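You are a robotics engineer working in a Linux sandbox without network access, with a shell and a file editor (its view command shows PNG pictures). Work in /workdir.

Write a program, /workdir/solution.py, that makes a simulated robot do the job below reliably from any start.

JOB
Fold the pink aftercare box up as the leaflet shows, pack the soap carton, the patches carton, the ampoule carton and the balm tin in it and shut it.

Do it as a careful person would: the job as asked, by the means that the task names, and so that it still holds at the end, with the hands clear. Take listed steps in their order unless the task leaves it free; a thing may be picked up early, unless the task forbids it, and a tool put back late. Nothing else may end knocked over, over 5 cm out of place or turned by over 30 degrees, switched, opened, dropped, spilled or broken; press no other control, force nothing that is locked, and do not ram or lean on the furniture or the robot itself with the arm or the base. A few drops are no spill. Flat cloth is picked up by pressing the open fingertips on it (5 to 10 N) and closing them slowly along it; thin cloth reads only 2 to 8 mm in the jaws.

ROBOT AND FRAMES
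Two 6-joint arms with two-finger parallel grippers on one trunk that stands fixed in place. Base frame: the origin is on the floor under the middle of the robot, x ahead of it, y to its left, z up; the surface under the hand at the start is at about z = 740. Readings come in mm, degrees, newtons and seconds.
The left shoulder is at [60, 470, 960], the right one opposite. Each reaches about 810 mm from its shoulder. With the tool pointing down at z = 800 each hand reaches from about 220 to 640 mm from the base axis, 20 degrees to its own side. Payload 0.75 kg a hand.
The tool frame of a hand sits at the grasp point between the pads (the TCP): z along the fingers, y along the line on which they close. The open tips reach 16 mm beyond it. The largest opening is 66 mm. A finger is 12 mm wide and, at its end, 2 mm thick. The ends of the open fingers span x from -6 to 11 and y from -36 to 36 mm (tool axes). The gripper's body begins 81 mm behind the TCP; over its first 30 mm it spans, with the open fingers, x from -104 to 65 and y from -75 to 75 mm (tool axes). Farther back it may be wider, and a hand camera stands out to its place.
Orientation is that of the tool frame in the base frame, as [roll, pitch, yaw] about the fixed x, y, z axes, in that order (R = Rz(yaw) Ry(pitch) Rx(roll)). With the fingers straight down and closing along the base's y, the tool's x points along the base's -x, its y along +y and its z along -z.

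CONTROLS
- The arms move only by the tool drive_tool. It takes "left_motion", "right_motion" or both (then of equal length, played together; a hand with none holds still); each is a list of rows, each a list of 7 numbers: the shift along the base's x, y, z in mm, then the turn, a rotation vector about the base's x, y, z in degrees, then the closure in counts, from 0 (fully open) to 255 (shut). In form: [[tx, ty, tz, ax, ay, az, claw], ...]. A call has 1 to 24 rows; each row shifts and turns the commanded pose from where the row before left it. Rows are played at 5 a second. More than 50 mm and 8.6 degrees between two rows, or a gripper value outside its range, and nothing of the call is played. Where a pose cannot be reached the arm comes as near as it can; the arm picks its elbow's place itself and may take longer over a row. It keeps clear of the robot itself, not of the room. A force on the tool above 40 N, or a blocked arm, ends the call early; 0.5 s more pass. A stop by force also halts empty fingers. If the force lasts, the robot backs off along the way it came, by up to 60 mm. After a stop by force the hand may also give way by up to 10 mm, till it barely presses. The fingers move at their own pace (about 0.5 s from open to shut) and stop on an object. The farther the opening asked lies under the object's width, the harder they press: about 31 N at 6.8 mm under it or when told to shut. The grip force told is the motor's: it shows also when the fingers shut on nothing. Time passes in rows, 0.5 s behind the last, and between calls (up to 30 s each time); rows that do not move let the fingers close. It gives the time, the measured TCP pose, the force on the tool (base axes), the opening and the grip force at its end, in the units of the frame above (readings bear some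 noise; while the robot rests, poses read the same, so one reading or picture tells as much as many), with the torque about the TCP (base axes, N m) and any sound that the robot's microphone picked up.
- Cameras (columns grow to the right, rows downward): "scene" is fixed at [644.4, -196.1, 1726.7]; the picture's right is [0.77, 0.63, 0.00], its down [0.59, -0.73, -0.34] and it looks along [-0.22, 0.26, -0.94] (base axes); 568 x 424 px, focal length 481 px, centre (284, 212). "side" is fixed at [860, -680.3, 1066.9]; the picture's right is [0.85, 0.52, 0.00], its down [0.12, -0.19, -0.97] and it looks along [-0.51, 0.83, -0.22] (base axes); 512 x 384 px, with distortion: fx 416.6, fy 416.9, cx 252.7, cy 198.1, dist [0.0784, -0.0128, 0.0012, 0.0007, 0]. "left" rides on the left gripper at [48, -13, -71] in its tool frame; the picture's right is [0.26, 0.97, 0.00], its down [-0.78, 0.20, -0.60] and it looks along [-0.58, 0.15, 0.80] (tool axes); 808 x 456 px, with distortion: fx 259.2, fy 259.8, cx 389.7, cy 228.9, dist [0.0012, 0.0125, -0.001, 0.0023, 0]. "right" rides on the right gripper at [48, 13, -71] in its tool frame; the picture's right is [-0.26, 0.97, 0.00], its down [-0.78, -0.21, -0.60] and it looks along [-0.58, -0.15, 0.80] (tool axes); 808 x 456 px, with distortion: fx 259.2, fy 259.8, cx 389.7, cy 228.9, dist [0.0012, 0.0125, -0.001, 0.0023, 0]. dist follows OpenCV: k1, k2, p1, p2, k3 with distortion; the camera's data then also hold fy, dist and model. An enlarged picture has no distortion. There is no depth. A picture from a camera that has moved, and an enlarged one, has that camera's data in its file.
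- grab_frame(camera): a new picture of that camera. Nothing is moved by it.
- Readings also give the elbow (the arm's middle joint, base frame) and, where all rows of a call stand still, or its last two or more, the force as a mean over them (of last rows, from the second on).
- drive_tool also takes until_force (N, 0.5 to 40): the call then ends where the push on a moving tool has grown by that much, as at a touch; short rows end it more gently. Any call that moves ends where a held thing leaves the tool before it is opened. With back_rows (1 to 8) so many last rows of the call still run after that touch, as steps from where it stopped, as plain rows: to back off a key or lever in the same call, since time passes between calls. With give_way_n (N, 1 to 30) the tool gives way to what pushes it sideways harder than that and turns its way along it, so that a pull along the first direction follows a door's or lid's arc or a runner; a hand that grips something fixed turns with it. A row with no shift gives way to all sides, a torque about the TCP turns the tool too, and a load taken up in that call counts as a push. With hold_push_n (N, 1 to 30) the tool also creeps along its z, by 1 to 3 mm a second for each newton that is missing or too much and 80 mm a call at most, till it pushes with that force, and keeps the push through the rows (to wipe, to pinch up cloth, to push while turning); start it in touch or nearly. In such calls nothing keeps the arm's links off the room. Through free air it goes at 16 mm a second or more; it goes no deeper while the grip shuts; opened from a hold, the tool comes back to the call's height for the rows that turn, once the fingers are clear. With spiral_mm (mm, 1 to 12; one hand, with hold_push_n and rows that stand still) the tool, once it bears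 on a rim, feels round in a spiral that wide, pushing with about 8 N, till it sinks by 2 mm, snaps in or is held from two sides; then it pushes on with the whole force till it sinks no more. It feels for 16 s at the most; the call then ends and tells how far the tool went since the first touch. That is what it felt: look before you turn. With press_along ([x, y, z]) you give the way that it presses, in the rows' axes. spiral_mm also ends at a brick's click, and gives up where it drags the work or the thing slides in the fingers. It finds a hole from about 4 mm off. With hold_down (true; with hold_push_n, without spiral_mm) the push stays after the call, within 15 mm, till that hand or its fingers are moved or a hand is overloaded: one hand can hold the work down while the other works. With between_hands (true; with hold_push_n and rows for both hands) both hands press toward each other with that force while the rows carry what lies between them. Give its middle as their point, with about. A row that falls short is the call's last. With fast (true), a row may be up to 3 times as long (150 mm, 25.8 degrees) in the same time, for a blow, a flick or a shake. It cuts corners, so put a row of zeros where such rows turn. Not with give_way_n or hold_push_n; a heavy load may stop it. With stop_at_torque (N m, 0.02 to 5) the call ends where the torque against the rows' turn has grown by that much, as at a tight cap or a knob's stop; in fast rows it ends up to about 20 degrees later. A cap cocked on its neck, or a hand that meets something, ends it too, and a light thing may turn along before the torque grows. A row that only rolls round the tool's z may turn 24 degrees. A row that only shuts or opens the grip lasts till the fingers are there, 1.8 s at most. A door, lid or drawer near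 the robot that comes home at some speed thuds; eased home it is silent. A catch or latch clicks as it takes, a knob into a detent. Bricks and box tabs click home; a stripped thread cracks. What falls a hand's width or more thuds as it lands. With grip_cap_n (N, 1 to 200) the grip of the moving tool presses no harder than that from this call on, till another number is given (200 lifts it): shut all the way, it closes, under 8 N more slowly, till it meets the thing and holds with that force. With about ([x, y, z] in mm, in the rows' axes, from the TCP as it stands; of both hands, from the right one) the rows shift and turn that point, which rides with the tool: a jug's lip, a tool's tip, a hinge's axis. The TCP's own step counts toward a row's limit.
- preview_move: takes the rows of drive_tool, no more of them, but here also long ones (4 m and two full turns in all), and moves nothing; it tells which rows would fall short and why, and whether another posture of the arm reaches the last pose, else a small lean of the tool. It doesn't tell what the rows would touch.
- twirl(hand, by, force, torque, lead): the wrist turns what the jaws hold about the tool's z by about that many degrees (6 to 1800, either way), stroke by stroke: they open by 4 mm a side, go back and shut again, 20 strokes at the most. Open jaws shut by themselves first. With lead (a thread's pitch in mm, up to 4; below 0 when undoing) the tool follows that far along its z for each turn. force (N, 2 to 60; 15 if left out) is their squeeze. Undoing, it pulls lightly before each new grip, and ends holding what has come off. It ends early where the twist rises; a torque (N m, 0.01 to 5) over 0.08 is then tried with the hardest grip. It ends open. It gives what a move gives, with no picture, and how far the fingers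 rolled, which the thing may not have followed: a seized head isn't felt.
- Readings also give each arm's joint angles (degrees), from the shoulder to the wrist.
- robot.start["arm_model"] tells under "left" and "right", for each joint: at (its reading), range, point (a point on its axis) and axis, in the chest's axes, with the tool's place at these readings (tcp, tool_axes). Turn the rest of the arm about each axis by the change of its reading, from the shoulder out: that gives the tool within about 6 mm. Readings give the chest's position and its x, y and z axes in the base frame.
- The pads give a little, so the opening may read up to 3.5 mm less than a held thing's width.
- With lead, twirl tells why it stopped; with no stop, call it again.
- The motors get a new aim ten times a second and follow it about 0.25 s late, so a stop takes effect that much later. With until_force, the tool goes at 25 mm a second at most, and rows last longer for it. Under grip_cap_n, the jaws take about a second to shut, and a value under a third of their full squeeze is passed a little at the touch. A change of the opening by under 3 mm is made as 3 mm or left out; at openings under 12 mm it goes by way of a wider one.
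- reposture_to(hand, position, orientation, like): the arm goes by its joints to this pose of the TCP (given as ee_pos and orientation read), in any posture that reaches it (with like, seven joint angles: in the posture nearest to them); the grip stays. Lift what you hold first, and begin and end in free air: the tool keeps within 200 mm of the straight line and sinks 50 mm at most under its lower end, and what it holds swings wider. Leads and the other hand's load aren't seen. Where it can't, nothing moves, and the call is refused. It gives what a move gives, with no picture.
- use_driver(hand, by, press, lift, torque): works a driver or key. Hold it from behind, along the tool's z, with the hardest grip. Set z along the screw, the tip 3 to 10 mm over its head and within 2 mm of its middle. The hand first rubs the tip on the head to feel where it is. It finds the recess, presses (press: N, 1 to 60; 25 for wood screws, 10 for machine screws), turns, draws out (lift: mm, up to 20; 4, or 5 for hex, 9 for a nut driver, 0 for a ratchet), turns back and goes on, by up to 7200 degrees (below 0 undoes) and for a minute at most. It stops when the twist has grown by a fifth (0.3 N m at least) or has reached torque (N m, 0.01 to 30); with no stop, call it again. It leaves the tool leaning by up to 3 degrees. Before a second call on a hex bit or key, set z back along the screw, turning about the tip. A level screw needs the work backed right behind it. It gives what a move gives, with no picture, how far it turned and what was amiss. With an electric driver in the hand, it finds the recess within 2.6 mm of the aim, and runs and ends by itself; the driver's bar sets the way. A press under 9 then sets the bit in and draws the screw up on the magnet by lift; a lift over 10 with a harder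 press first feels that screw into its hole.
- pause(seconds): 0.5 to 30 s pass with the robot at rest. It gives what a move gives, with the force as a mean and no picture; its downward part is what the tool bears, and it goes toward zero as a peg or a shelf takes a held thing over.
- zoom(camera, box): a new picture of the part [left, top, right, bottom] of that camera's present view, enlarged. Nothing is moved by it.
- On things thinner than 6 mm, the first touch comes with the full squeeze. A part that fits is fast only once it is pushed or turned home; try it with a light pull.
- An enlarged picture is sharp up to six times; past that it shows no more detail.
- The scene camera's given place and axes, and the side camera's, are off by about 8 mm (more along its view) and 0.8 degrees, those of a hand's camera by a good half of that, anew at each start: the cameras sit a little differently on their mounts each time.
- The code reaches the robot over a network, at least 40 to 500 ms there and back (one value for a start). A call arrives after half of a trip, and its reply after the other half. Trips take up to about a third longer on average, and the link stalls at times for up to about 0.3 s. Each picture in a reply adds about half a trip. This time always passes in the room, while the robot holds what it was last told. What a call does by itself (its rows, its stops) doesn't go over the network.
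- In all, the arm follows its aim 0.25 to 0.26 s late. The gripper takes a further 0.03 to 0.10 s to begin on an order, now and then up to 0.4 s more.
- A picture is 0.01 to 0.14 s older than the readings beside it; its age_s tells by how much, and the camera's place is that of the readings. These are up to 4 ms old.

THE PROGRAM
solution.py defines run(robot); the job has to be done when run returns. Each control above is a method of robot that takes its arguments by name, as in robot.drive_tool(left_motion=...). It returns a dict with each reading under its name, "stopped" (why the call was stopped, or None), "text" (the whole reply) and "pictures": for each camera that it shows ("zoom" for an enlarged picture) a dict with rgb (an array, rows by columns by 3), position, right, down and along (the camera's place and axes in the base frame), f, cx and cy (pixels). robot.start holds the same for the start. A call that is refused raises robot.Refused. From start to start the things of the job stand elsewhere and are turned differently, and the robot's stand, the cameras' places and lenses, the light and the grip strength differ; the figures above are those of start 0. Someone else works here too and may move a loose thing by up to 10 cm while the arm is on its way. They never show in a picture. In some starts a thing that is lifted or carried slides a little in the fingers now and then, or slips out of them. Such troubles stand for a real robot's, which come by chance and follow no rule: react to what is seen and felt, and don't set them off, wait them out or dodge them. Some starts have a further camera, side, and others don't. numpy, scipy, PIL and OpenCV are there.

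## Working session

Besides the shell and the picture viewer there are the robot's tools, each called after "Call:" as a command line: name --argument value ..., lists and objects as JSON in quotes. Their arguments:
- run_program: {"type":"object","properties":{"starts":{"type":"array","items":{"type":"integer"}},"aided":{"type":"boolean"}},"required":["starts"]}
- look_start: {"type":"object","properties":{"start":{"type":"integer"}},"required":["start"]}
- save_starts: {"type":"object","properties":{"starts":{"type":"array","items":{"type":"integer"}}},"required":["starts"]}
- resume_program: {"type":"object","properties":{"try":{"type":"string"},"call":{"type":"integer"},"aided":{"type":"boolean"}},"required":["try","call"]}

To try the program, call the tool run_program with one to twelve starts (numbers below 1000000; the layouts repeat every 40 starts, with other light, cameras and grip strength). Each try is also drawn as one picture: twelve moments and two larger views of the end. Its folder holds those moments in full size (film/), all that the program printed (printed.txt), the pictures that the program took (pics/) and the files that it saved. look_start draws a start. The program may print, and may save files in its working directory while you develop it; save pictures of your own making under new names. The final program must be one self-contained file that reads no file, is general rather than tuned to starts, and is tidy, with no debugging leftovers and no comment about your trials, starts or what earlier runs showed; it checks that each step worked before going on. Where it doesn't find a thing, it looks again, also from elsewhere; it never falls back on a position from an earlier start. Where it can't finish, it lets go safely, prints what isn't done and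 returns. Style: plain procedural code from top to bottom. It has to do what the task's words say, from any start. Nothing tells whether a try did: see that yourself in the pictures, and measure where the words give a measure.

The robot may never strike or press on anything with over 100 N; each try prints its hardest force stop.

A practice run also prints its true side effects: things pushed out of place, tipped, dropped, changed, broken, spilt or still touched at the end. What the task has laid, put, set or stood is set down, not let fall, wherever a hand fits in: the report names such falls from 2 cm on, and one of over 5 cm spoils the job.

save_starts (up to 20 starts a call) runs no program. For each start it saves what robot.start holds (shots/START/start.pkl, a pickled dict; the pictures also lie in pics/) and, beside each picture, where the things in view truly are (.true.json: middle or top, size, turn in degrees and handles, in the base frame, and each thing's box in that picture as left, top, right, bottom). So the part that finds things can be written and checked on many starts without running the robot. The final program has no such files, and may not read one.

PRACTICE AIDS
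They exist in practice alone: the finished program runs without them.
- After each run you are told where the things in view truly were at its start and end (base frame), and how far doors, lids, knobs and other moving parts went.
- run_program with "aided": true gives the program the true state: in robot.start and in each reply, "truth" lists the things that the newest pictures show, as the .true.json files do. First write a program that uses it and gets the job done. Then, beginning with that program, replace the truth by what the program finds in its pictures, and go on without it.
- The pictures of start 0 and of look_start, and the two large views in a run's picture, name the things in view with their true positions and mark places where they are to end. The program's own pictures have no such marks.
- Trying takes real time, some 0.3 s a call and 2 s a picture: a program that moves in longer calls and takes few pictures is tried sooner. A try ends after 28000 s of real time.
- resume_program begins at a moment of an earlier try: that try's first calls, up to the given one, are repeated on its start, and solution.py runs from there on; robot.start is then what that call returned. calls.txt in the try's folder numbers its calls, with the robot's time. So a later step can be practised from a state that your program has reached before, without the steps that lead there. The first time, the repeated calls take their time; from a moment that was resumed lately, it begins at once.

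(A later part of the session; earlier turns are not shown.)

```bash
cd /workdir && cat prog/f_front.py prog/g_back.py
```

```text
# ---------------------------------------------------------------- the ears

EARS_PLACE = (383, 114, -30)   # where the box lies while its front ears are folded
FRONT_PLACE = (370, 99, -30)   # and while its front wall is

# For each ear: its corner of the box, the hand that folds it, how that hand leans inward along x
# and along y (at the start and at the end), the height of its tip and how far it bends the ear.
EARS = {'right front ear': ((1, -1), 'right', (4, -14), (8, 20), 13, 132),
        'left front ear': ((-1, -1), 'right', (-9, -14), (3, 20), 15, 132),
        'left back ear': ((-1, 1), 'left', (4, -14), (8, 33), 12, 138),
        'right back ear': ((1, 1), 'left', (4, -14), (8, 33), 12, 138)}


def ear_pose(name, angle, push=0, up=0):
    """The outer finger lies against the ear, low down and near its end. It rises, which keeps the ear off the floor."""
    (sx, sy), _, x_leans, y_leans, height, _ = EARS[name]
    z = lean(-sx * np.interp(angle, (60, 130), x_leans), -sy * np.interp(angle, (0, 70), y_leans))
    along = np.array([-sx * sind(angle), sy * cosd(angle), 0])
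    normal = np.array([sx * cosd(angle), sy * sind(angle), 0])
    bulk = np.array([(side * (5 + 0.32 * back), -sx * y, -back) for back in (0, 30) for side in (-1, 1)
                     for y in (0.1 * back, 2 + 0.47 * back)]) @ tool_axes(z, (0, -1, 0)).T
    height += np.interp(angle, (0, 70), (0, 6))
    tip = np.array([sx * 88.5, sy * 63.3, height + up]) + 45 * along + (1.2 - (bulk @ normal).min()) * normal
    return pose(tip, z, (0, -1, 0), 30, -sx, -push * normal)


def fold_ear(name):
    """Swings an ear in till it stays across the box."""
    (sx, sy), hand, _, _, _, goal = EARS[name]
    for _ in range(4):
        approach(hand, lambda: pose((sx * 55, sy * 65 - 25, 125), lean(0, -sy * 8), (0, -1, 0), OPEN), around(name, 50))
        angle = state['angles'][name]
        if angle > 70:
            return
        start = np.clip(angle - 15, -18, 50)
        go(**{hand: [ear_pose(name, start, up=70), ear_pose(name, start)]})
        go(40, **{hand: [ear_pose(name, now, np.interp(now - angle, (0, 20, 70), (0, 1, 2)))
                         for now in np.linspace(angle, goal, 9)]})
        wait(5)
        go(60, **{hand: [ear_pose(name, now) for now in (110, 90, 70, 55)] + [ear_pose(name, 55, up=70)]})
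        resync(hand)
        state['angles'][name] = 70.0
    raise Trouble(f'the {name} does not stay in')


def pin(spot, z):
    """The left hand holds the floor down at this spot."""
    def at(up, press=0, width=0):
        return pose((*spot, CARD + 2 + up), z, (0, -1, 0), width, push=-press * UP)

    before = state['box']
    approach('left', lambda: at(110, width=OPEN))
    if box_shift(before) > 20:
        raise Trouble('the box has been moved')
    go(left=[at(95)] * 5 + [at(12)])
    go(25, left=[at(0), at(0, 16)])


def unpin():
    go(left=arms['left']['aim']._replace(load=np.zeros(6)))
    rise('left', 95)


def fold_front_ears():
    arrange(*EARS_PLACE, 10)
    pin((-5, 45), lean(10, -22))
    fold_ear('right front ear')
    fold_ear('left front ear')
    park('right')
    unpin()


# ---------------------------------------------------------------- the front wall

GRIP_X = np.array([33.0, 0, 0])   # the right hand works on the front wall to the right of its middle
FRONT = ('front wall', 'wall top', 'inner wall')


def slope(angle):
    """The direction that rises from the box's y axis by this angle."""
    return np.array([0, cosd(angle), sind(angle)])


def wall_point(wall, r):
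    return GRIP_X + (0, -66.5, 1.2) + r * slope(180 - wall)


def front_point(wall, total, r):
    """The point on the inner wall's outer face, r from its crease; total is the sum of the three creases."""
    top = np.interp(total - wall, (60, 120, 170), (8, 22, 55))
    return wall_point(wall, 51.2) + 6.8 * slope(180 - wall - top) + r * slope(180 - total) + 1.2 * slope(270 - total)


def front_angles():
    return state['angles']['front wall'], sum(state['angles'][name] for name in FRONT)


def front_stage(creases, sides=76, ears=80):
    return dict(zip(FRONT, creases)) | {'left side': sides, 'right side': sides, 'left front ear': ears, 'right front ear': ears}


# how the front may stand before it is rolled in, or after it has sprung back
ROLLED_IN = front_stage((90, 84, 96), 89, 89)
FRONT_STAGES = [front_stage((wall, top, inner)) for wall in (0, 14, 27, 40, 52)
                for top, inner in ((2, 20), (4, 42), (6, 62), (25, 65), (45, 65), (50, 10))] + [
    front_stage((65, 55, 65)), front_stage((78, 75, 90), 85, 85), ROLLED_IN]


def look_at_front():
    approach('right', lambda: pose((15, -115, 135), lean(0, 12), (-1, 0, 0), OPEN), FRONT_STAGES)
    return front_angles()


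def wall_pose(height, down=0, width=9, squeeze=0, least=5):
    """The right hand's fingers stand on either side of the doubled front wall, as upright as its reach allows."""
    tip = GRIP_X + (0, -63, height)
    distance = np.linalg.norm((in_base(state['box'], tip) - SHOULDER['right'])[:2])
    tilt = max(least, np.interp(distance, (587, 642), (2, 17)))
    return pose(tip, lean(0, tilt), (-1, 0, 0), width, push=-down * UP, squeeze=squeeze)


def slanting_pose(tip, tilt, width, finger, push=(0, 0, 0), back=0):
    """The right hand's fingers point toward the lid, and a little to the left, which avoids the wrist's singularity."""
    aside = np.interp(tilt, (12, 32), (0, 25))
    z = cosd(aside) * lean(0, tilt) - (sind(aside), 0, 0)
    return pose(tip - back * z, z, (-1, 0, 0), width, finger, push)


def lift_front():
    """The near finger bears on the hook close to its crease, and lifts the front wall off the table by friction."""
    def at(wall, off=0, back=0, inward=0, lift=0):
        push = inward * slope(-wall) + lift * slope(90 - wall)
        return slanting_pose(front_point(wall, wall + hook, 4) - (0, off, 0), 50, OPEN, -1, push, back)

    hook = fold_of('inner wall')
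    travel('right', at(0, 8, 130))
    go(right=at(0, 8, 30))
    go(40, right=[at(0, 8), at(0), at(0, inward=7)])
    go(40, right=[at(wall, inward=inward, lift=2) for wall, inward in ((8, 7), (18, 7), (30, 5), (42, 4), (56, 3))])
    wait(3)
    go(60, right=[at(40), at(28, 4), at(20, 12, 10), at(20, 12, 130)])
    state['angles']['front wall'] = 28.0


def roll_front():
    """The near finger raises the front wall and backs it, while the far one rolls the inner wall in over the ears.

    The wall has to stand before the hook touches the ears, or the hook drags them inward and jams on them.
    """
    def raising(wall, width=OPEN, back=0):
        push = np.interp(wall, (25, 90), (0, 4)) * (back == 0)
        return slanting_pose(wall_point(wall, 45) + 1.2 * slope(270 - wall), 57, width, -1, push * slope(90 - wall), back)

    def rolling(total, wall=85):
        tilt = np.interp(total, (140, 162, 195, 210, 255), (56, 40, 14, 4, 2))
        tip = front_point(wall, total, np.interp(total, (140, 200), (39, 36))) + slope(270 - total)
        width = ((tip - wall_point(wall, 0)) @ slope(90 - wall) + 1.2) / cosd(90 - wall - tilt)
        push = (0, 2, -np.interp(total, (145, 225), (0, 7)))
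        return slanting_pose(tip, tilt, width, 1, push)._replace(squeeze=SHUT * (total > 215))

    start = front_angles()[0] - 10
    travel('right', raising(start, back=130))
    go(right=raising(start, back=22))
    go(50, right=[raising(wall) for wall in np.linspace(start, 84, 8)])
    go(35, cap=12, right=[raising(84, 52)] * 3)
    if reading('right', 'gripper_width') > 57:
        raise Trouble('the far finger has caught on the edge of the inner wall')
    bear_down('right', [rolling(total) for total in (162, 180, 195, 210, 225, 240, 255)], 35)
    go(30, right=[wall_pose(np.clip(tip_now('right')[2], 5, 15), 4, squeeze=SHUT, least=2)] * 8)
    if not 4 < reading('right', 'gripper_width') < 22:
        raise Trouble('the doubled wall is not in the hand')


def ridge_pose(y, height, press=0):
    return pose((-72, y, height), lean(21, -13), (-0.6, -0.8, 0), push=-press * UP)


def land_on_ridge(hand, at, y):
    """Sets the shut tips on the doubled wall at this y, by the poses at(). Returns the aim that brought them there."""
    aim = y + 1
    for _ in range(3):
        go(60, **{hand: at(aim, 68)})
        go(25, **{hand: [at(aim, 56), at(aim, 54, 5)]})
        miss = tip_now(hand)[1] - y
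        if abs(miss) < 2:
            break
        aim -= 0.8 * miss
    return aim


def press_tabs_home(clicks):
    """While the right hand pinches the doubled wall, the left presses on its ridge till this many clicks are heard.

    The hard pinch brings the tabs over their slots; they click home as it eases.
    """
    aside, pinch = pose((-120, 0, 115), lean(21, -10), (0, -1, 0)), arms['right']['aim']
    unpin()
    go(left=[aside, aside._replace(width=OPEN)])
    state['angles'].update(ROLLED_IN)
    look('left')
    go(left=[aside, ridge_pose(-60, 90)])
    for y, press in ((-61.5, 24), (-59.5, 27), (-63.5, 28), (-60.5, 28), (-58.5, 28), (-62.5, 28)):
        aim = land_on_ridge('left', ridge_pose, y)
        if tip_now('left')[2] < 48:
            continue
        go(30, cap=200, right=[pinch] * 10)
        go(25, left=[ridge_pose(aim, 54, share * press) for share in (0.4, 0.6, 0.8, 1) for _ in range(2)])
        go(30, cap=5, right=[pinch] * 3)
        wait(3)
        if state['clicks'] >= clicks:
            break
    go(30, right=[pinch._replace(width=40, load=np.zeros(6), squeeze=0)] * 2)
    wait(4)
    go(left=[ridge_pose(aim, 56), ridge_pose(aim, 90), aside])
    rise('right', 90)


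def crease_front():
    """Bends the inner wall to a hook."""
    park('right')
    fold_flat('inner wall', 54, lambda: arrange(*EARS_PLACE, 26), 0.5)


def fold_front():
    """Raises the front wall, and rolls the hook in till its tabs hold."""
    for _ in range(4):
        wall, total = front_angles()
        if wall > 80 and total > 240:
            return
        if wall < 12 and total - wall < 42:
            crease_front()
        arrange(*FRONT_PLACE, 12)
        pin((-22, 55), lean(10, -25))
        wall, total = look_at_front()
        if wall < 12 and total - wall < 42:
            unpin()
            continue
        if wall < 18:
            lift_front()
            if look_at_front()[0] < 18:
                unpin()
                continue
        clicks = state['clicks'] + 2
        roll_front()
        press_tabs_home(clicks)
        look_at_front()
    raise Trouble('the front wall does not hold')


# ---------------------------------------------------------------- the back wall and the lid

BACK_PLACE = (361, 96, -18)   # where the box lies while its back is folded
HOLD = 15                     # the height at which the right hand holds the front wall


def hold_front():
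    """The right hand takes the box by its doubled front wall."""
    approach('right', lambda: wall_pose(130, width=OPEN))
    go(right=wall_pose(80, width=30))
    go(60, right=wall_pose(HOLD, width=30))
    go(30, cap=14, right=[wall_pose(HOLD, squeeze=SHUT)] * 5)
    if not 4 < reading('right', 'gripper_width') < 13:
        raise Trouble('the front wall is not in the hand')


def carry(x, y, yaw, down=2):
    """Slides the held box to this place, and holds it down there with that force."""
    go(30, right=wall_pose(HOLD, 2, squeeze=SHUT))
    state['box'] = flat_frame(x, y, yaw)
    go(40, right=[wall_pose(HOLD, 2, squeeze=SHUT), wall_pose(HOLD, down, squeeze=SHUT)])


def let_front_go():
    go(30, right=wall_pose(HOLD, 2, squeeze=SHUT))
    go(60, right=[wall_pose(HOLD, width=30)] * 4 + [wall_pose(85, width=30)])
    resync('right')


def shift_box(x, y, yaw, leeway):
    """Moves the box, once its front wall stands, unless it lies about here already."""
    if box_shift(flat_frame(x, y, yaw)) > leeway:
        park('left')
        hold_front()
        carry(x, y, yaw)
        let_front_go()
        park('right')


def fold_back_ears():
    park('left')
    hold_front()
    carry(*BACK_PLACE, 12)
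    fold_ear('left back ear')
    fold_ear('right back ear')
    park('left')
    let_front_go()
    park('right')


def fold_wings():
    for name in ('right wing', 'left wing'):
        fold_flat(name, 90, lambda: shift_box(*BACK_PLACE, 18), 5)


def fold_flap():
    """The flap is creased only part of the way: its spring against the front wall keeps the lid shut."""
    fold_flat('flap', 52, lambda: shift_box(*BACK_PLACE, 28))


def lid_point(wall, total, r, out=0):
    """The point r along the lid and that far off its middle plane, on the outside."""
    return np.array([0, 66.5, 1.2]) + 51 * slope(wall) + r * slope(total) + out * slope(total - 90)


def lid_angles():
    return state['angles']['back wall'], state['angles']['back wall'] + state['angles']['lid']


# how the lid may stand: on its way up, sprung open again, or shut
SHUT_LID = {'back wall': 88, 'lid': 94, 'flap': 85}
LID_STAGES = [{'back wall': wall, 'lid': lid} for wall, lid in (
    (0, 0), (12, 0), (24, 0), (36, 0), (48, 0), (20, 15), (35, 20), (50, 15), (50, 30))] + [
    {'back wall': 51, 'lid': 50, 'flap': flap} for flap in (30, 45, 60)] + [SHUT_LID]


def look_at_lid(still=False):
    approach('left', lambda: pose((-40, 110, 250), lean(15, -5), (-1, 0, 0), OPEN), LID_STAGES + around('flap', 10), still)


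def lift_lid():
    """The left hand lifts the lid by its flap, so far that it stays off the table."""
    def at(total, width, out=0, squeeze=0):
        way = 0.87 * total + state['angles']['flap']
        tip = lid_point(0.58 * total, total, 123.2) + (24 + out) * slope(way)
        return pose(tip, -slope(way - 0.1 * total), (-1, 0, 0), width, squeeze=squeeze)

    start = lid_angles()[1]
    travel('left', at(start, 30, 70))
    go(60, left=at(start, 30))
    go(30, cap=15, left=[at(start, 3, squeeze=SHUT)] * 2)
    go(60, left=[at(total, 3, squeeze=SHUT) for total in np.linspace(start, 72, 8)])
    wait(5)
    go(60, left=[at(total, 3, squeeze=SHUT) for total in np.linspace(72, 35, 4)])
    go(60, left=[at(35, 30)] * 4 + [at(35, 30, 60)])
    resync('left')
    state['angles'].update({'back wall': 24.0, 'lid': 4.0})


def push_lid_up():
    """The shut fingers of the left hand get under the lid, and push it up till the back wall stands."""
    wall, start = lid_angles()

    def at(total, push=0, off=(0, 0, 0)):
        tilt = np.clip(113 - total, 22, 48)
        out = 1.2 + max(0, 38 * np.tan(np.radians(108 - tilt - total))) * (total < 100)
        across = slope(-tilt)
        tip = lid_point(np.interp(total, (start, 104), (wall, 88)), total, 85, out)
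        tip += 5 * across * np.sign(across @ slope(total - 90))
        return pose(tip + off, lean(0, -tilt), (0, -1, 0), push=push * slope(total + 90))

    behind = 45 * slope(max(start, 35) - 15) + (0, 15, 0)
    rise('left', 220)
    travel('left', at(start, off=behind + 110 * UP))
    go(left=[at(start, off=behind - 5 * UP), at(start, off=8 * slope(start - 90))])
    go(50, left=[at(total, 1.5) for total in np.linspace(start, 104, 8)])
    wait(2)
    go(60, left=[at(total) for total in (90, 75, 60, 50)] + [at(50, off=(0, 55, 20)), at(50, off=(0, 55, 120))])
    resync('left')
    state['angles'].update({'back wall': 48.0, 'lid': 4.0})


def raise_back():
    """Folds the back wall up, which springs back half way, and slides the box to where it is packed."""
    park('left')
    hold_front()
    carry(*BACK_PLACE, 12)
    for _ in range(6):
        look_at_lid()
        total = lid_angles()[1]
        if total > 38:
            park('left')
            carry(*PACKING_PLACE)
            return let_front_go()
        if total < 19:
            lift_lid()
        else:
            push_lid_up()
    raise Trouble('the back wall does not come up')
```

```bash
cd /workdir && cat prog/j_shut.py prog/z_run.py prog/i_pack.py; cat tools/ed.py tools/build.py
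```

```text
# ---------------------------------------------------------------- shutting the lid

SHUTTING_PLACE = (350, 55, -42)
AJAR = 143.0   # the sum of the back wall's and the lid's angles at which the right hand takes over


def corner_pose(total, wall=90, push=0, off=(0, 0, 0), width=OPEN):
    """The left hand's front finger lies on the lid, and its rear one comes to stand behind the back wall."""
    tilt = np.interp(total, (50, 100, AJAR), (40, 46, 48))
    r = np.interp(total, (85, 105, 120), (85, 60, 44))
    out = 2.5 + max(0, (123 - r) * np.tan(np.radians(115 - tilt - total))) * (total < 100)
    return pose(lid_point(wall, total, r, out) + off, lean(0, -tilt), (-1, 0, 0), width, -1, push * slope(total + 90))


def front_pose(y, z):
    return pose((0, y, z), lean(0, 30), (0, -1, 0), 24)


def tuck_pose(total, flap, push=0, off=(0, 0, 0)):
    """The right hand's near fingertip lies on the flap, and its far one on the lid or just over it."""
    inward = slope(total + flap + 90)
    tip = lid_point(90, total, 123.2) + 22 * slope(total + flap) - 1.2 * inward
    return pose(tip + off, lean(0, max(3, total - 149)), (-1, 0, 0), 44, -1, push * inward)


def press_pose(total, push=0, up=0):
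    """The right hand's far fingertip lies on the lid, and its near one is in front of the box."""
    return pose(lid_point(90, total, 82, 1.2) + up * UP, lean(0, 3), (-1, 0, 0), OPEN, 1, -push * UP)


def swing_lid_over():
    """The right hand keeps the box from sliding while the left pushes the lid over, and holds it there."""
    wall, start = lid_angles()
    rise('left', 220)
    travel('left', corner_pose(start, wall, off=(0, 32, 100), width=46))
    travel('right', front_pose(-95, 100))
    go(right=front_pose(-90, 34))
    go(30, right=front_pose(-73, 34))
    go(left=[corner_pose(start, wall, off=off, width=46) for off in ((0, 32, 5), 8 * slope(start - 90))])
    go(50, cap=30, left=[corner_pose(total, np.interp(total, (start, max(start + 1, 110), 130), (wall, 84, 90)),
                                     np.interp(total, (90, 110), (1.5, 3)), width=np.interp(total, (60, 90), (46, OPEN)))
                         for total in (start, 60, 70, 80, 90, 100, 110, 120, 130, AJAR) if total >= start])
    go(30, left=[corner_pose(AJAR, push=2, width=55)] * 3)
    if np.linalg.norm(off_aim('left')) > 11:
        raise Trouble('the lid meets resistance')


def tuck_flap():
    """The right hand bends the flap, guides it in behind the front wall and presses the lid home."""
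    flap = state['angles']['flap']
    go(right=[front_pose(-115, 50), front_pose(-125, 150), tuck_pose(AJAR, flap, off=(0, -20, 45)),
              tuck_pose(AJAR, flap, off=(0, 3, 25))])
    go(40, cap=30, right=[tuck_pose(AJAR, now, max(0, now - flap) / 9) for now in np.linspace(flap, 100, 5)])
    bear_down('right', [tuck_pose(total, now, 6) for total, now in ((149, 107), (154, 112), (159, 112), (163, 109), (167, 105))],
              40, 5)
    go(40, right=[press_pose(167, 2)] + [press_pose(total, 3) for total in (172, 177)] + [press_pose(182, 6)])
    wait(4)
    go(30, right=[press_pose(180), press_pose(180, up=20)], left=corner_pose(AJAR, off=(0, 20, 20)))
    go(right=press_pose(180, up=90), left=corner_pose(AJAR, off=(0, 60, 130)))
    state['angles'].update(SHUT_LID)


def settle_front():
    """The right hand presses the doubled front wall down once more, now that the flap leans on it."""
    def at(y, height, press=0):
        return pose((0, y, height), lean(0, -8), (0, -1, 0), push=-press * UP)

    state['angles'].update(SHUT_LID)
    approach('right', lambda: front_pose(-110, 130)._replace(width=OPEN))
    travel('right', at(-62, 100))
    aim = land_on_ridge('right', at, -62)
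    go(25, right=at(aim, 54, 20))
    wait(4)
    go(60, right=[at(aim, 56), at(aim, 110)])
    park('right')


def shut_lid():
    for _ in range(3):
        park('left')
        shift_box(*SHUTTING_PLACE, 15)
        approach('right', lambda: front_pose(-110, 130)._replace(width=OPEN), around('flap', 20))
        park('right')
        look_at_lid(still=True)
        if lid_angles()[1] < 130:
            swing_lid_over()
            tuck_flap()
            park('right')
            look_at_lid()
        if lid_angles()[1] > 172:
            park('left')
            settle_front()
            look_at_lid()
        if lid_angles()[1] > 172:
            return park('left')
    raise Trouble('the lid does not stay shut')


# ---------------------------------------------------------------- the job

TRIES = 4
STEPS = [('find the blank', calibrate),
         ('fold the left side up', fold_left_side),
         ('fold the right side up', fold_right_side),
         ('fold the front ears in', fold_front_ears),
         ('crease the inner wall', crease_front),
         ('roll the front wall in', fold_front),
         ('fold the back ears in', fold_back_ears),
         ('crease the wings', fold_wings),
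         ('crease the flap', fold_flap),
         ('fold the back wall up', raise_back),
         ('find the items', find_items),
         *[(f'pack the {name}', partial(pack, name)) for name in ITEMS],
         ('shut the lid', shut_lid)]


def let_go():
    """Eases off both hands, puts a held item back where it was taken, and lifts the hands clear of the box."""
    for hand in HANDS:
        take_stock(hand)
    go(40, **{hand: [arms[hand]['aim']] * 3 for hand in HANDS})
    name = arms['right']['holds']
    if name:
        rise('right', 90)
        travel('right', grip_pose(name, state['items'][name], 80))
        set_down(state['items'][name])
    for hand in ('right', 'left'):
        here = arms[hand]['aim']
        here = here._replace(width=min(OPEN, here.width + 20))
        go(40, **{hand: [here] * 5 + [here._replace(p=here.p - 55 * here.R[:, 2])]})
        rise(hand, 130)


def attempt(name, step):
    """Does one step; after trouble it lets go, finds the box anew and tries again."""
    for tries in range(TRIES):
        try:
            if tries and state['calibrated']:
                park('right')
                find_box('left', state['guesses'])
                park('left')
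            step()
            return True
        except (Trouble, state['robot'].Refused) as trouble:
            print(f'Could not {name}: {trouble}')
            try:
                let_go()
            except (Trouble, state['robot'].Refused):
                pass
    return False


def run(robot):
    start_up(robot)
    for number, (name, step) in enumerate(STEPS):
        if not attempt(name, step):
            print('Not done:', '; '.join(name for name, _ in STEPS[number:]))
            return


# ---------------------------------------------------------------- packing

PACKING_PLACE = (318, 30, -46)
SEARCH_SPOTS = [(520, -85), (420, 0), (600, -170), (600, 20), (400, -140), (300, 90)]
# forward lean, sideways lean and roll for looks at an item
ITEM_VIEWS = [(22, 0, 0), (32, 0, 0), (6, 0, 0), (-10, 0, 0), (15, 25, 0), (15, -25, 0)]


def item_views(point, distance):
    """Takes the right hand to each of its views of this point that it can reach: slanting ones, or into the box from above."""
    targets = [facing_pose('right', point, distance, *view) for view in ITEM_VIEWS]
    if boxed(point):
        x = (point - state['box'][1]) @ state['box'][0][:, 0]
        targets = [pose((x + ahead, y, 100), lean(0, 6), (-1, 0, 0), OPEN) for ahead, y in ((25, 0), (45, -15))]
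    for target in targets:
        if within_reach('right', target):
            travel('right', target)
            yield


def see_item(name):
    """Looks at an item from near, where it was last seen."""
    return name in state['items'] and any(
        look_for(name, state['items'][name][1], 110) for _ in islice(item_views(state['items'][name][1], 190), 2))


def find_item(name):
    """Looks for an item where it was last seen, and then all round."""
    rise('right', 90)
    if see_item(name):
        return
    for x, y in SEARCH_SPOTS:
        spot = np.array([x, y, TABLE])
        if any(look_for(name, spot, 170) for _ in islice(item_views(spot, 300), 1)) and see_item(name):
            return
    raise Trouble(f'the {name} is not to be seen')


def grip_pose(name, frame, up=0, gap=0, press=0):
    """The fingers stand on either side of an item that lies at this frame, with a gap of so much in all."""
    size, tilt = ITEMS[name].size, ITEMS[name].tilt
    across = (0, -1, 0) if name == TIN else (-1, 0, 0)
    return pose((0, 0, 8 + up), lean(0, tilt), across, min(OPEN, size[1] + gap), push=-press * UP, frame=frame)


def pick_up(name):
    """Takes an item by its long sides. Returns whether it is in the hand."""
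    travel('right', grip_pose(name, state['items'][name], 50, OPEN))
    if not still_there(name):
        return False
    frame = state['items'][name]
    go(70, right=[grip_pose(name, frame, 20, 16), grip_pose(name, frame, 0, 16)])
    # a finger that has come down on something leaves the hand too high
    if off_aim('right')[2] < 4.5:
        go(60, cap=10, right=[grip_pose(name, frame)._replace(squeeze=SHUT)] * 5)
        if abs(reading('right', 'gripper_width') - ITEMS[name].size[1]) < 5:
            arms['right']['holds'] = name
            return True
    go(60, right=[grip_pose(name, frame, 0, 16)] * 3 + [grip_pose(name, frame, 80, 16)])
    return False


def set_down(frame):
    """Lowers the held item till it rests at this frame, and lets it go."""
    name = arms['right']['holds']
    go(60, right=grip_pose(name, frame, 8))
    go(20, right=grip_pose(name, frame, press=2))
    arms['right']['holds'] = None
    state['items'][name] = frame
    go(40, right=[grip_pose(name, frame, gap=4)] * 4)
    go(60, right=grip_pose(name, frame, 75, 4))
    resync('right')


def rake_plan(name):
    """The way in which an item has to be pulled, square to one of its sides, and how far, to come within reach."""
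    R, t = state['items'][name]
    way = min((sign * R[:, axis] for sign in (1, -1) for axis in (0, 1)), key=lambda way: way @ outward_at(t))
    for pull in range(0, 200, 5):
        if within_reach('right', grip_pose(name, (R, t + pull * way))):
            break
    return way, pull + 10 * (pull > 0)


def room_for(name):
    """Points on the table that have to be free, to pull the item within reach and to grip it there."""
    (R, t), size, (way, pull) = state['items'][name], ITEMS[name].size, rake_plan(name)
    fingers = [R @ (x, side * (size[1] / 2 + y), 0) for x in (-8, 8) for y in (4, 16) for side in (1, -1)]
    points = [t + pull * way + finger for finger in fingers]
    if pull:
        width, depth = np.abs(np.cross(UP, way) @ R) @ size, np.abs(way @ R) @ size
        points += [t + along * way + across * np.cross(UP, way) for across in np.linspace(-width / 2, width / 2, 4)
                   for along in np.arange(-depth / 2 - 22, pull + depth / 2 + 15, 10)]
    return np.array(points)


def clearance(name, frame, points):
    """How far the nearest of these points is from an item that lies at this frame."""
    outside = np.maximum(np.abs((points - frame[1]) @ frame[0])[:, :2] - np.array(ITEMS[name].size[:2]) / 2, 0)
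    return np.linalg.norm(outside, axis=1).min()


def move_aside(name, room):
    """Moves an item out of this room, to where another lay before, or else straight into the box."""
    others = np.array([t for other, (_, t) in state['items'].items() if other != name])
    free = [frame for frame in (item_frame(name, t, yaw_of(R)) for R, t in state['spots'])
            if clearance(name, frame, room) > 12 and clearance(name, frame, others) > 50
            and within_reach('right', grip_pose(name, frame))]
    find_item(name)
    if not free or rake_plan(name)[1] > 0:
        pack(name, make_room=False)
    elif pick_up(name):
        go(60, right=[grip_pose(name, state['items'][name], 30), grip_pose(name, free[0], 30)])
        set_down(free[0])


def rake(name, way, pull):
    """The slanting fingers bear on the item's far upper edge, and pull it nearer."""
    (R, t), size = state['items'][name], ITEMS[name].size
    depth = 35 if name == TIN else np.abs(way @ R) @ size
    start = t + size[2] * UP - way * (depth / 2 + 11)
    reach = start - SHOULDER['right']

    def at(pulled, up=0, press=0):
        tilt = np.degrees(np.arcsin(np.clip((np.linalg.norm(reach[:2]) - pulled / 2 - 578) / 221, 0.3, 0.8)))
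        tip = start + pulled * way + UP * (up - 11 / np.tan(np.radians(tilt + 18)))
        return pose(tip, sind(tilt) * outward_at(start) - cosd(tilt) * UP, way, 24, push=-press * UP, frame=BASE)

    travel('right', at(depth, 50)._replace(width=OPEN))
    if not still_there(name):
        return
    go(right=[at(0, 45), at(0, 14)])
    go(20, right=[at(0), at(0, press=3)])
    go(50, right=[at(pulled, press=3) for pulled in np.linspace(0, pull, 6)[1:]])
    go(40, right=[at(pull), at(pull - 6, 15)])
    go(right=at(pull - 6, 70))
    state['items'][name] = R, t + pull * way


def place_in_box(name):
    return state['box'][0], in_base(state['box'], (*ITEMS[name].place, CARD))


def packed(name, flat=True):
    """Whether the item was last seen in the box, clear of where the wings and the flap go, and flat on its floor."""
    R, t = state['items'][name]
    middle = (t - state['box'][1]) @ state['box'][0]
    half = np.full(2, 23) if name == TIN else np.abs(state['box'][0].T @ R)[:2, :2] @ ITEMS[name].size[:2] / 2
    return middle[2] < (7 if flat else 25) and np.all(np.abs(middle[:2] - (0, 3)) + half < (78, 57))


def put_in_box(name):
    """Carries the held item over the wall, looks past it at the box, and sets it down in its place."""
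    origin, over = state['items'][name], (-20, -45, CARD) if name == TIN else (-40, 0, CARD)
    go(80, right=grip_pose(name, origin, 72 + TABLE - origin[1][2]))
    approach('right', lambda: grip_pose(name, (state['box'][0], in_base(state['box'], over)), 80))
    go(right=grip_pose(name, place_in_box(name), 66))
    set_down(place_in_box(name))


def pack(name, make_room=True):
    """Puts one item in the box, and pulls it nearer first if it lies beyond the reach of an upright hand."""
    seen_inside = 0
    for tries in range(14):
        shift_box(*PACKING_PLACE, 25)
        loose = [other for other, (_, t) in state['items'].items() if other != name and not boxed(t) and make_room]
        for other in loose * (tries % 5 == 4) + [name]:
            find_item(other)
        seen_inside += boxed(state['items'][name][1])
        if packed(name, flat=seen_inside < 3):
            return
        room = room_for(name)
        hindering = [other for other in loose if clearance(other, state['items'][other], room) < (3 if tries < 4 else 11)]
        try:
            if hindering:
                move_aside(hindering[0], room)
            elif rake_plan(name)[1] > 0:
                rake(name, *rake_plan(name))
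            elif pick_up(name):
                put_in_box(name)
                if still_there(name) and packed(name):
                    return
        except Slip as slip:
            print(f'Trying again: {slip}')
    raise Trouble(f'the {name} does not get into the box')


def find_items():
    park('left')
    for name in ITEMS:
        find_item(name)
    state['spots'] = list(state['items'].values())
import os
def _p(f): return '/workdir/'+f if os.path.exists('/workdir/'+f) else '/workdir/prog/'+f+'.py'*(not f.endswith('.py'))
def sub(f,a,b,n=1):
    f=_p(f); s=open(f).read(); assert s.count(a)>=1,(f,a); open(f,'w').write(s.replace(a,b) if n==0 else s.replace(a,b,n))
def between(f,a,b,new):
    f=_p(f); s=open(f).read(); i=s.index(a); j=s.index(b,i) if b else len(s); open(f,'w').write(s[:i]+new+s[j:])
# usage: build.py [final] [last=N] [from=runs/X/st_K.pkl] [nowatch] [extra.py ...] -> solution.py
import sys,glob,zlib,base64,pickle
src=''.join(open(f).read() for f in sorted(glob.glob('/workdir/prog/[a-z]_*.py'))); A=sys.argv[1:]
if 'final' not in A:
    src+='\n'+open('/workdir/tools/dbg.py').read()
    for a in A:
        if a.startswith('last='): src+='LAST=%s\n'%a[5:]
        elif a=='nowatch': src+='WATCH=False\n'
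        elif a.startswith('from='): b=open(a[5:],'rb').read(); s=pickle.loads(b); src+='BLOB[%r]=%r\n'%(tuple(s[5]['left_ee_pos']+s[5]['right_ee_pos']),base64.b64encode(zlib.compress(b))); print(a,'resume at call',s[1])
        else: src+=open(a).read()
open('/workdir/solution.py','w').write(src)
exec(compile(src,'solution.py','exec'),{})
```

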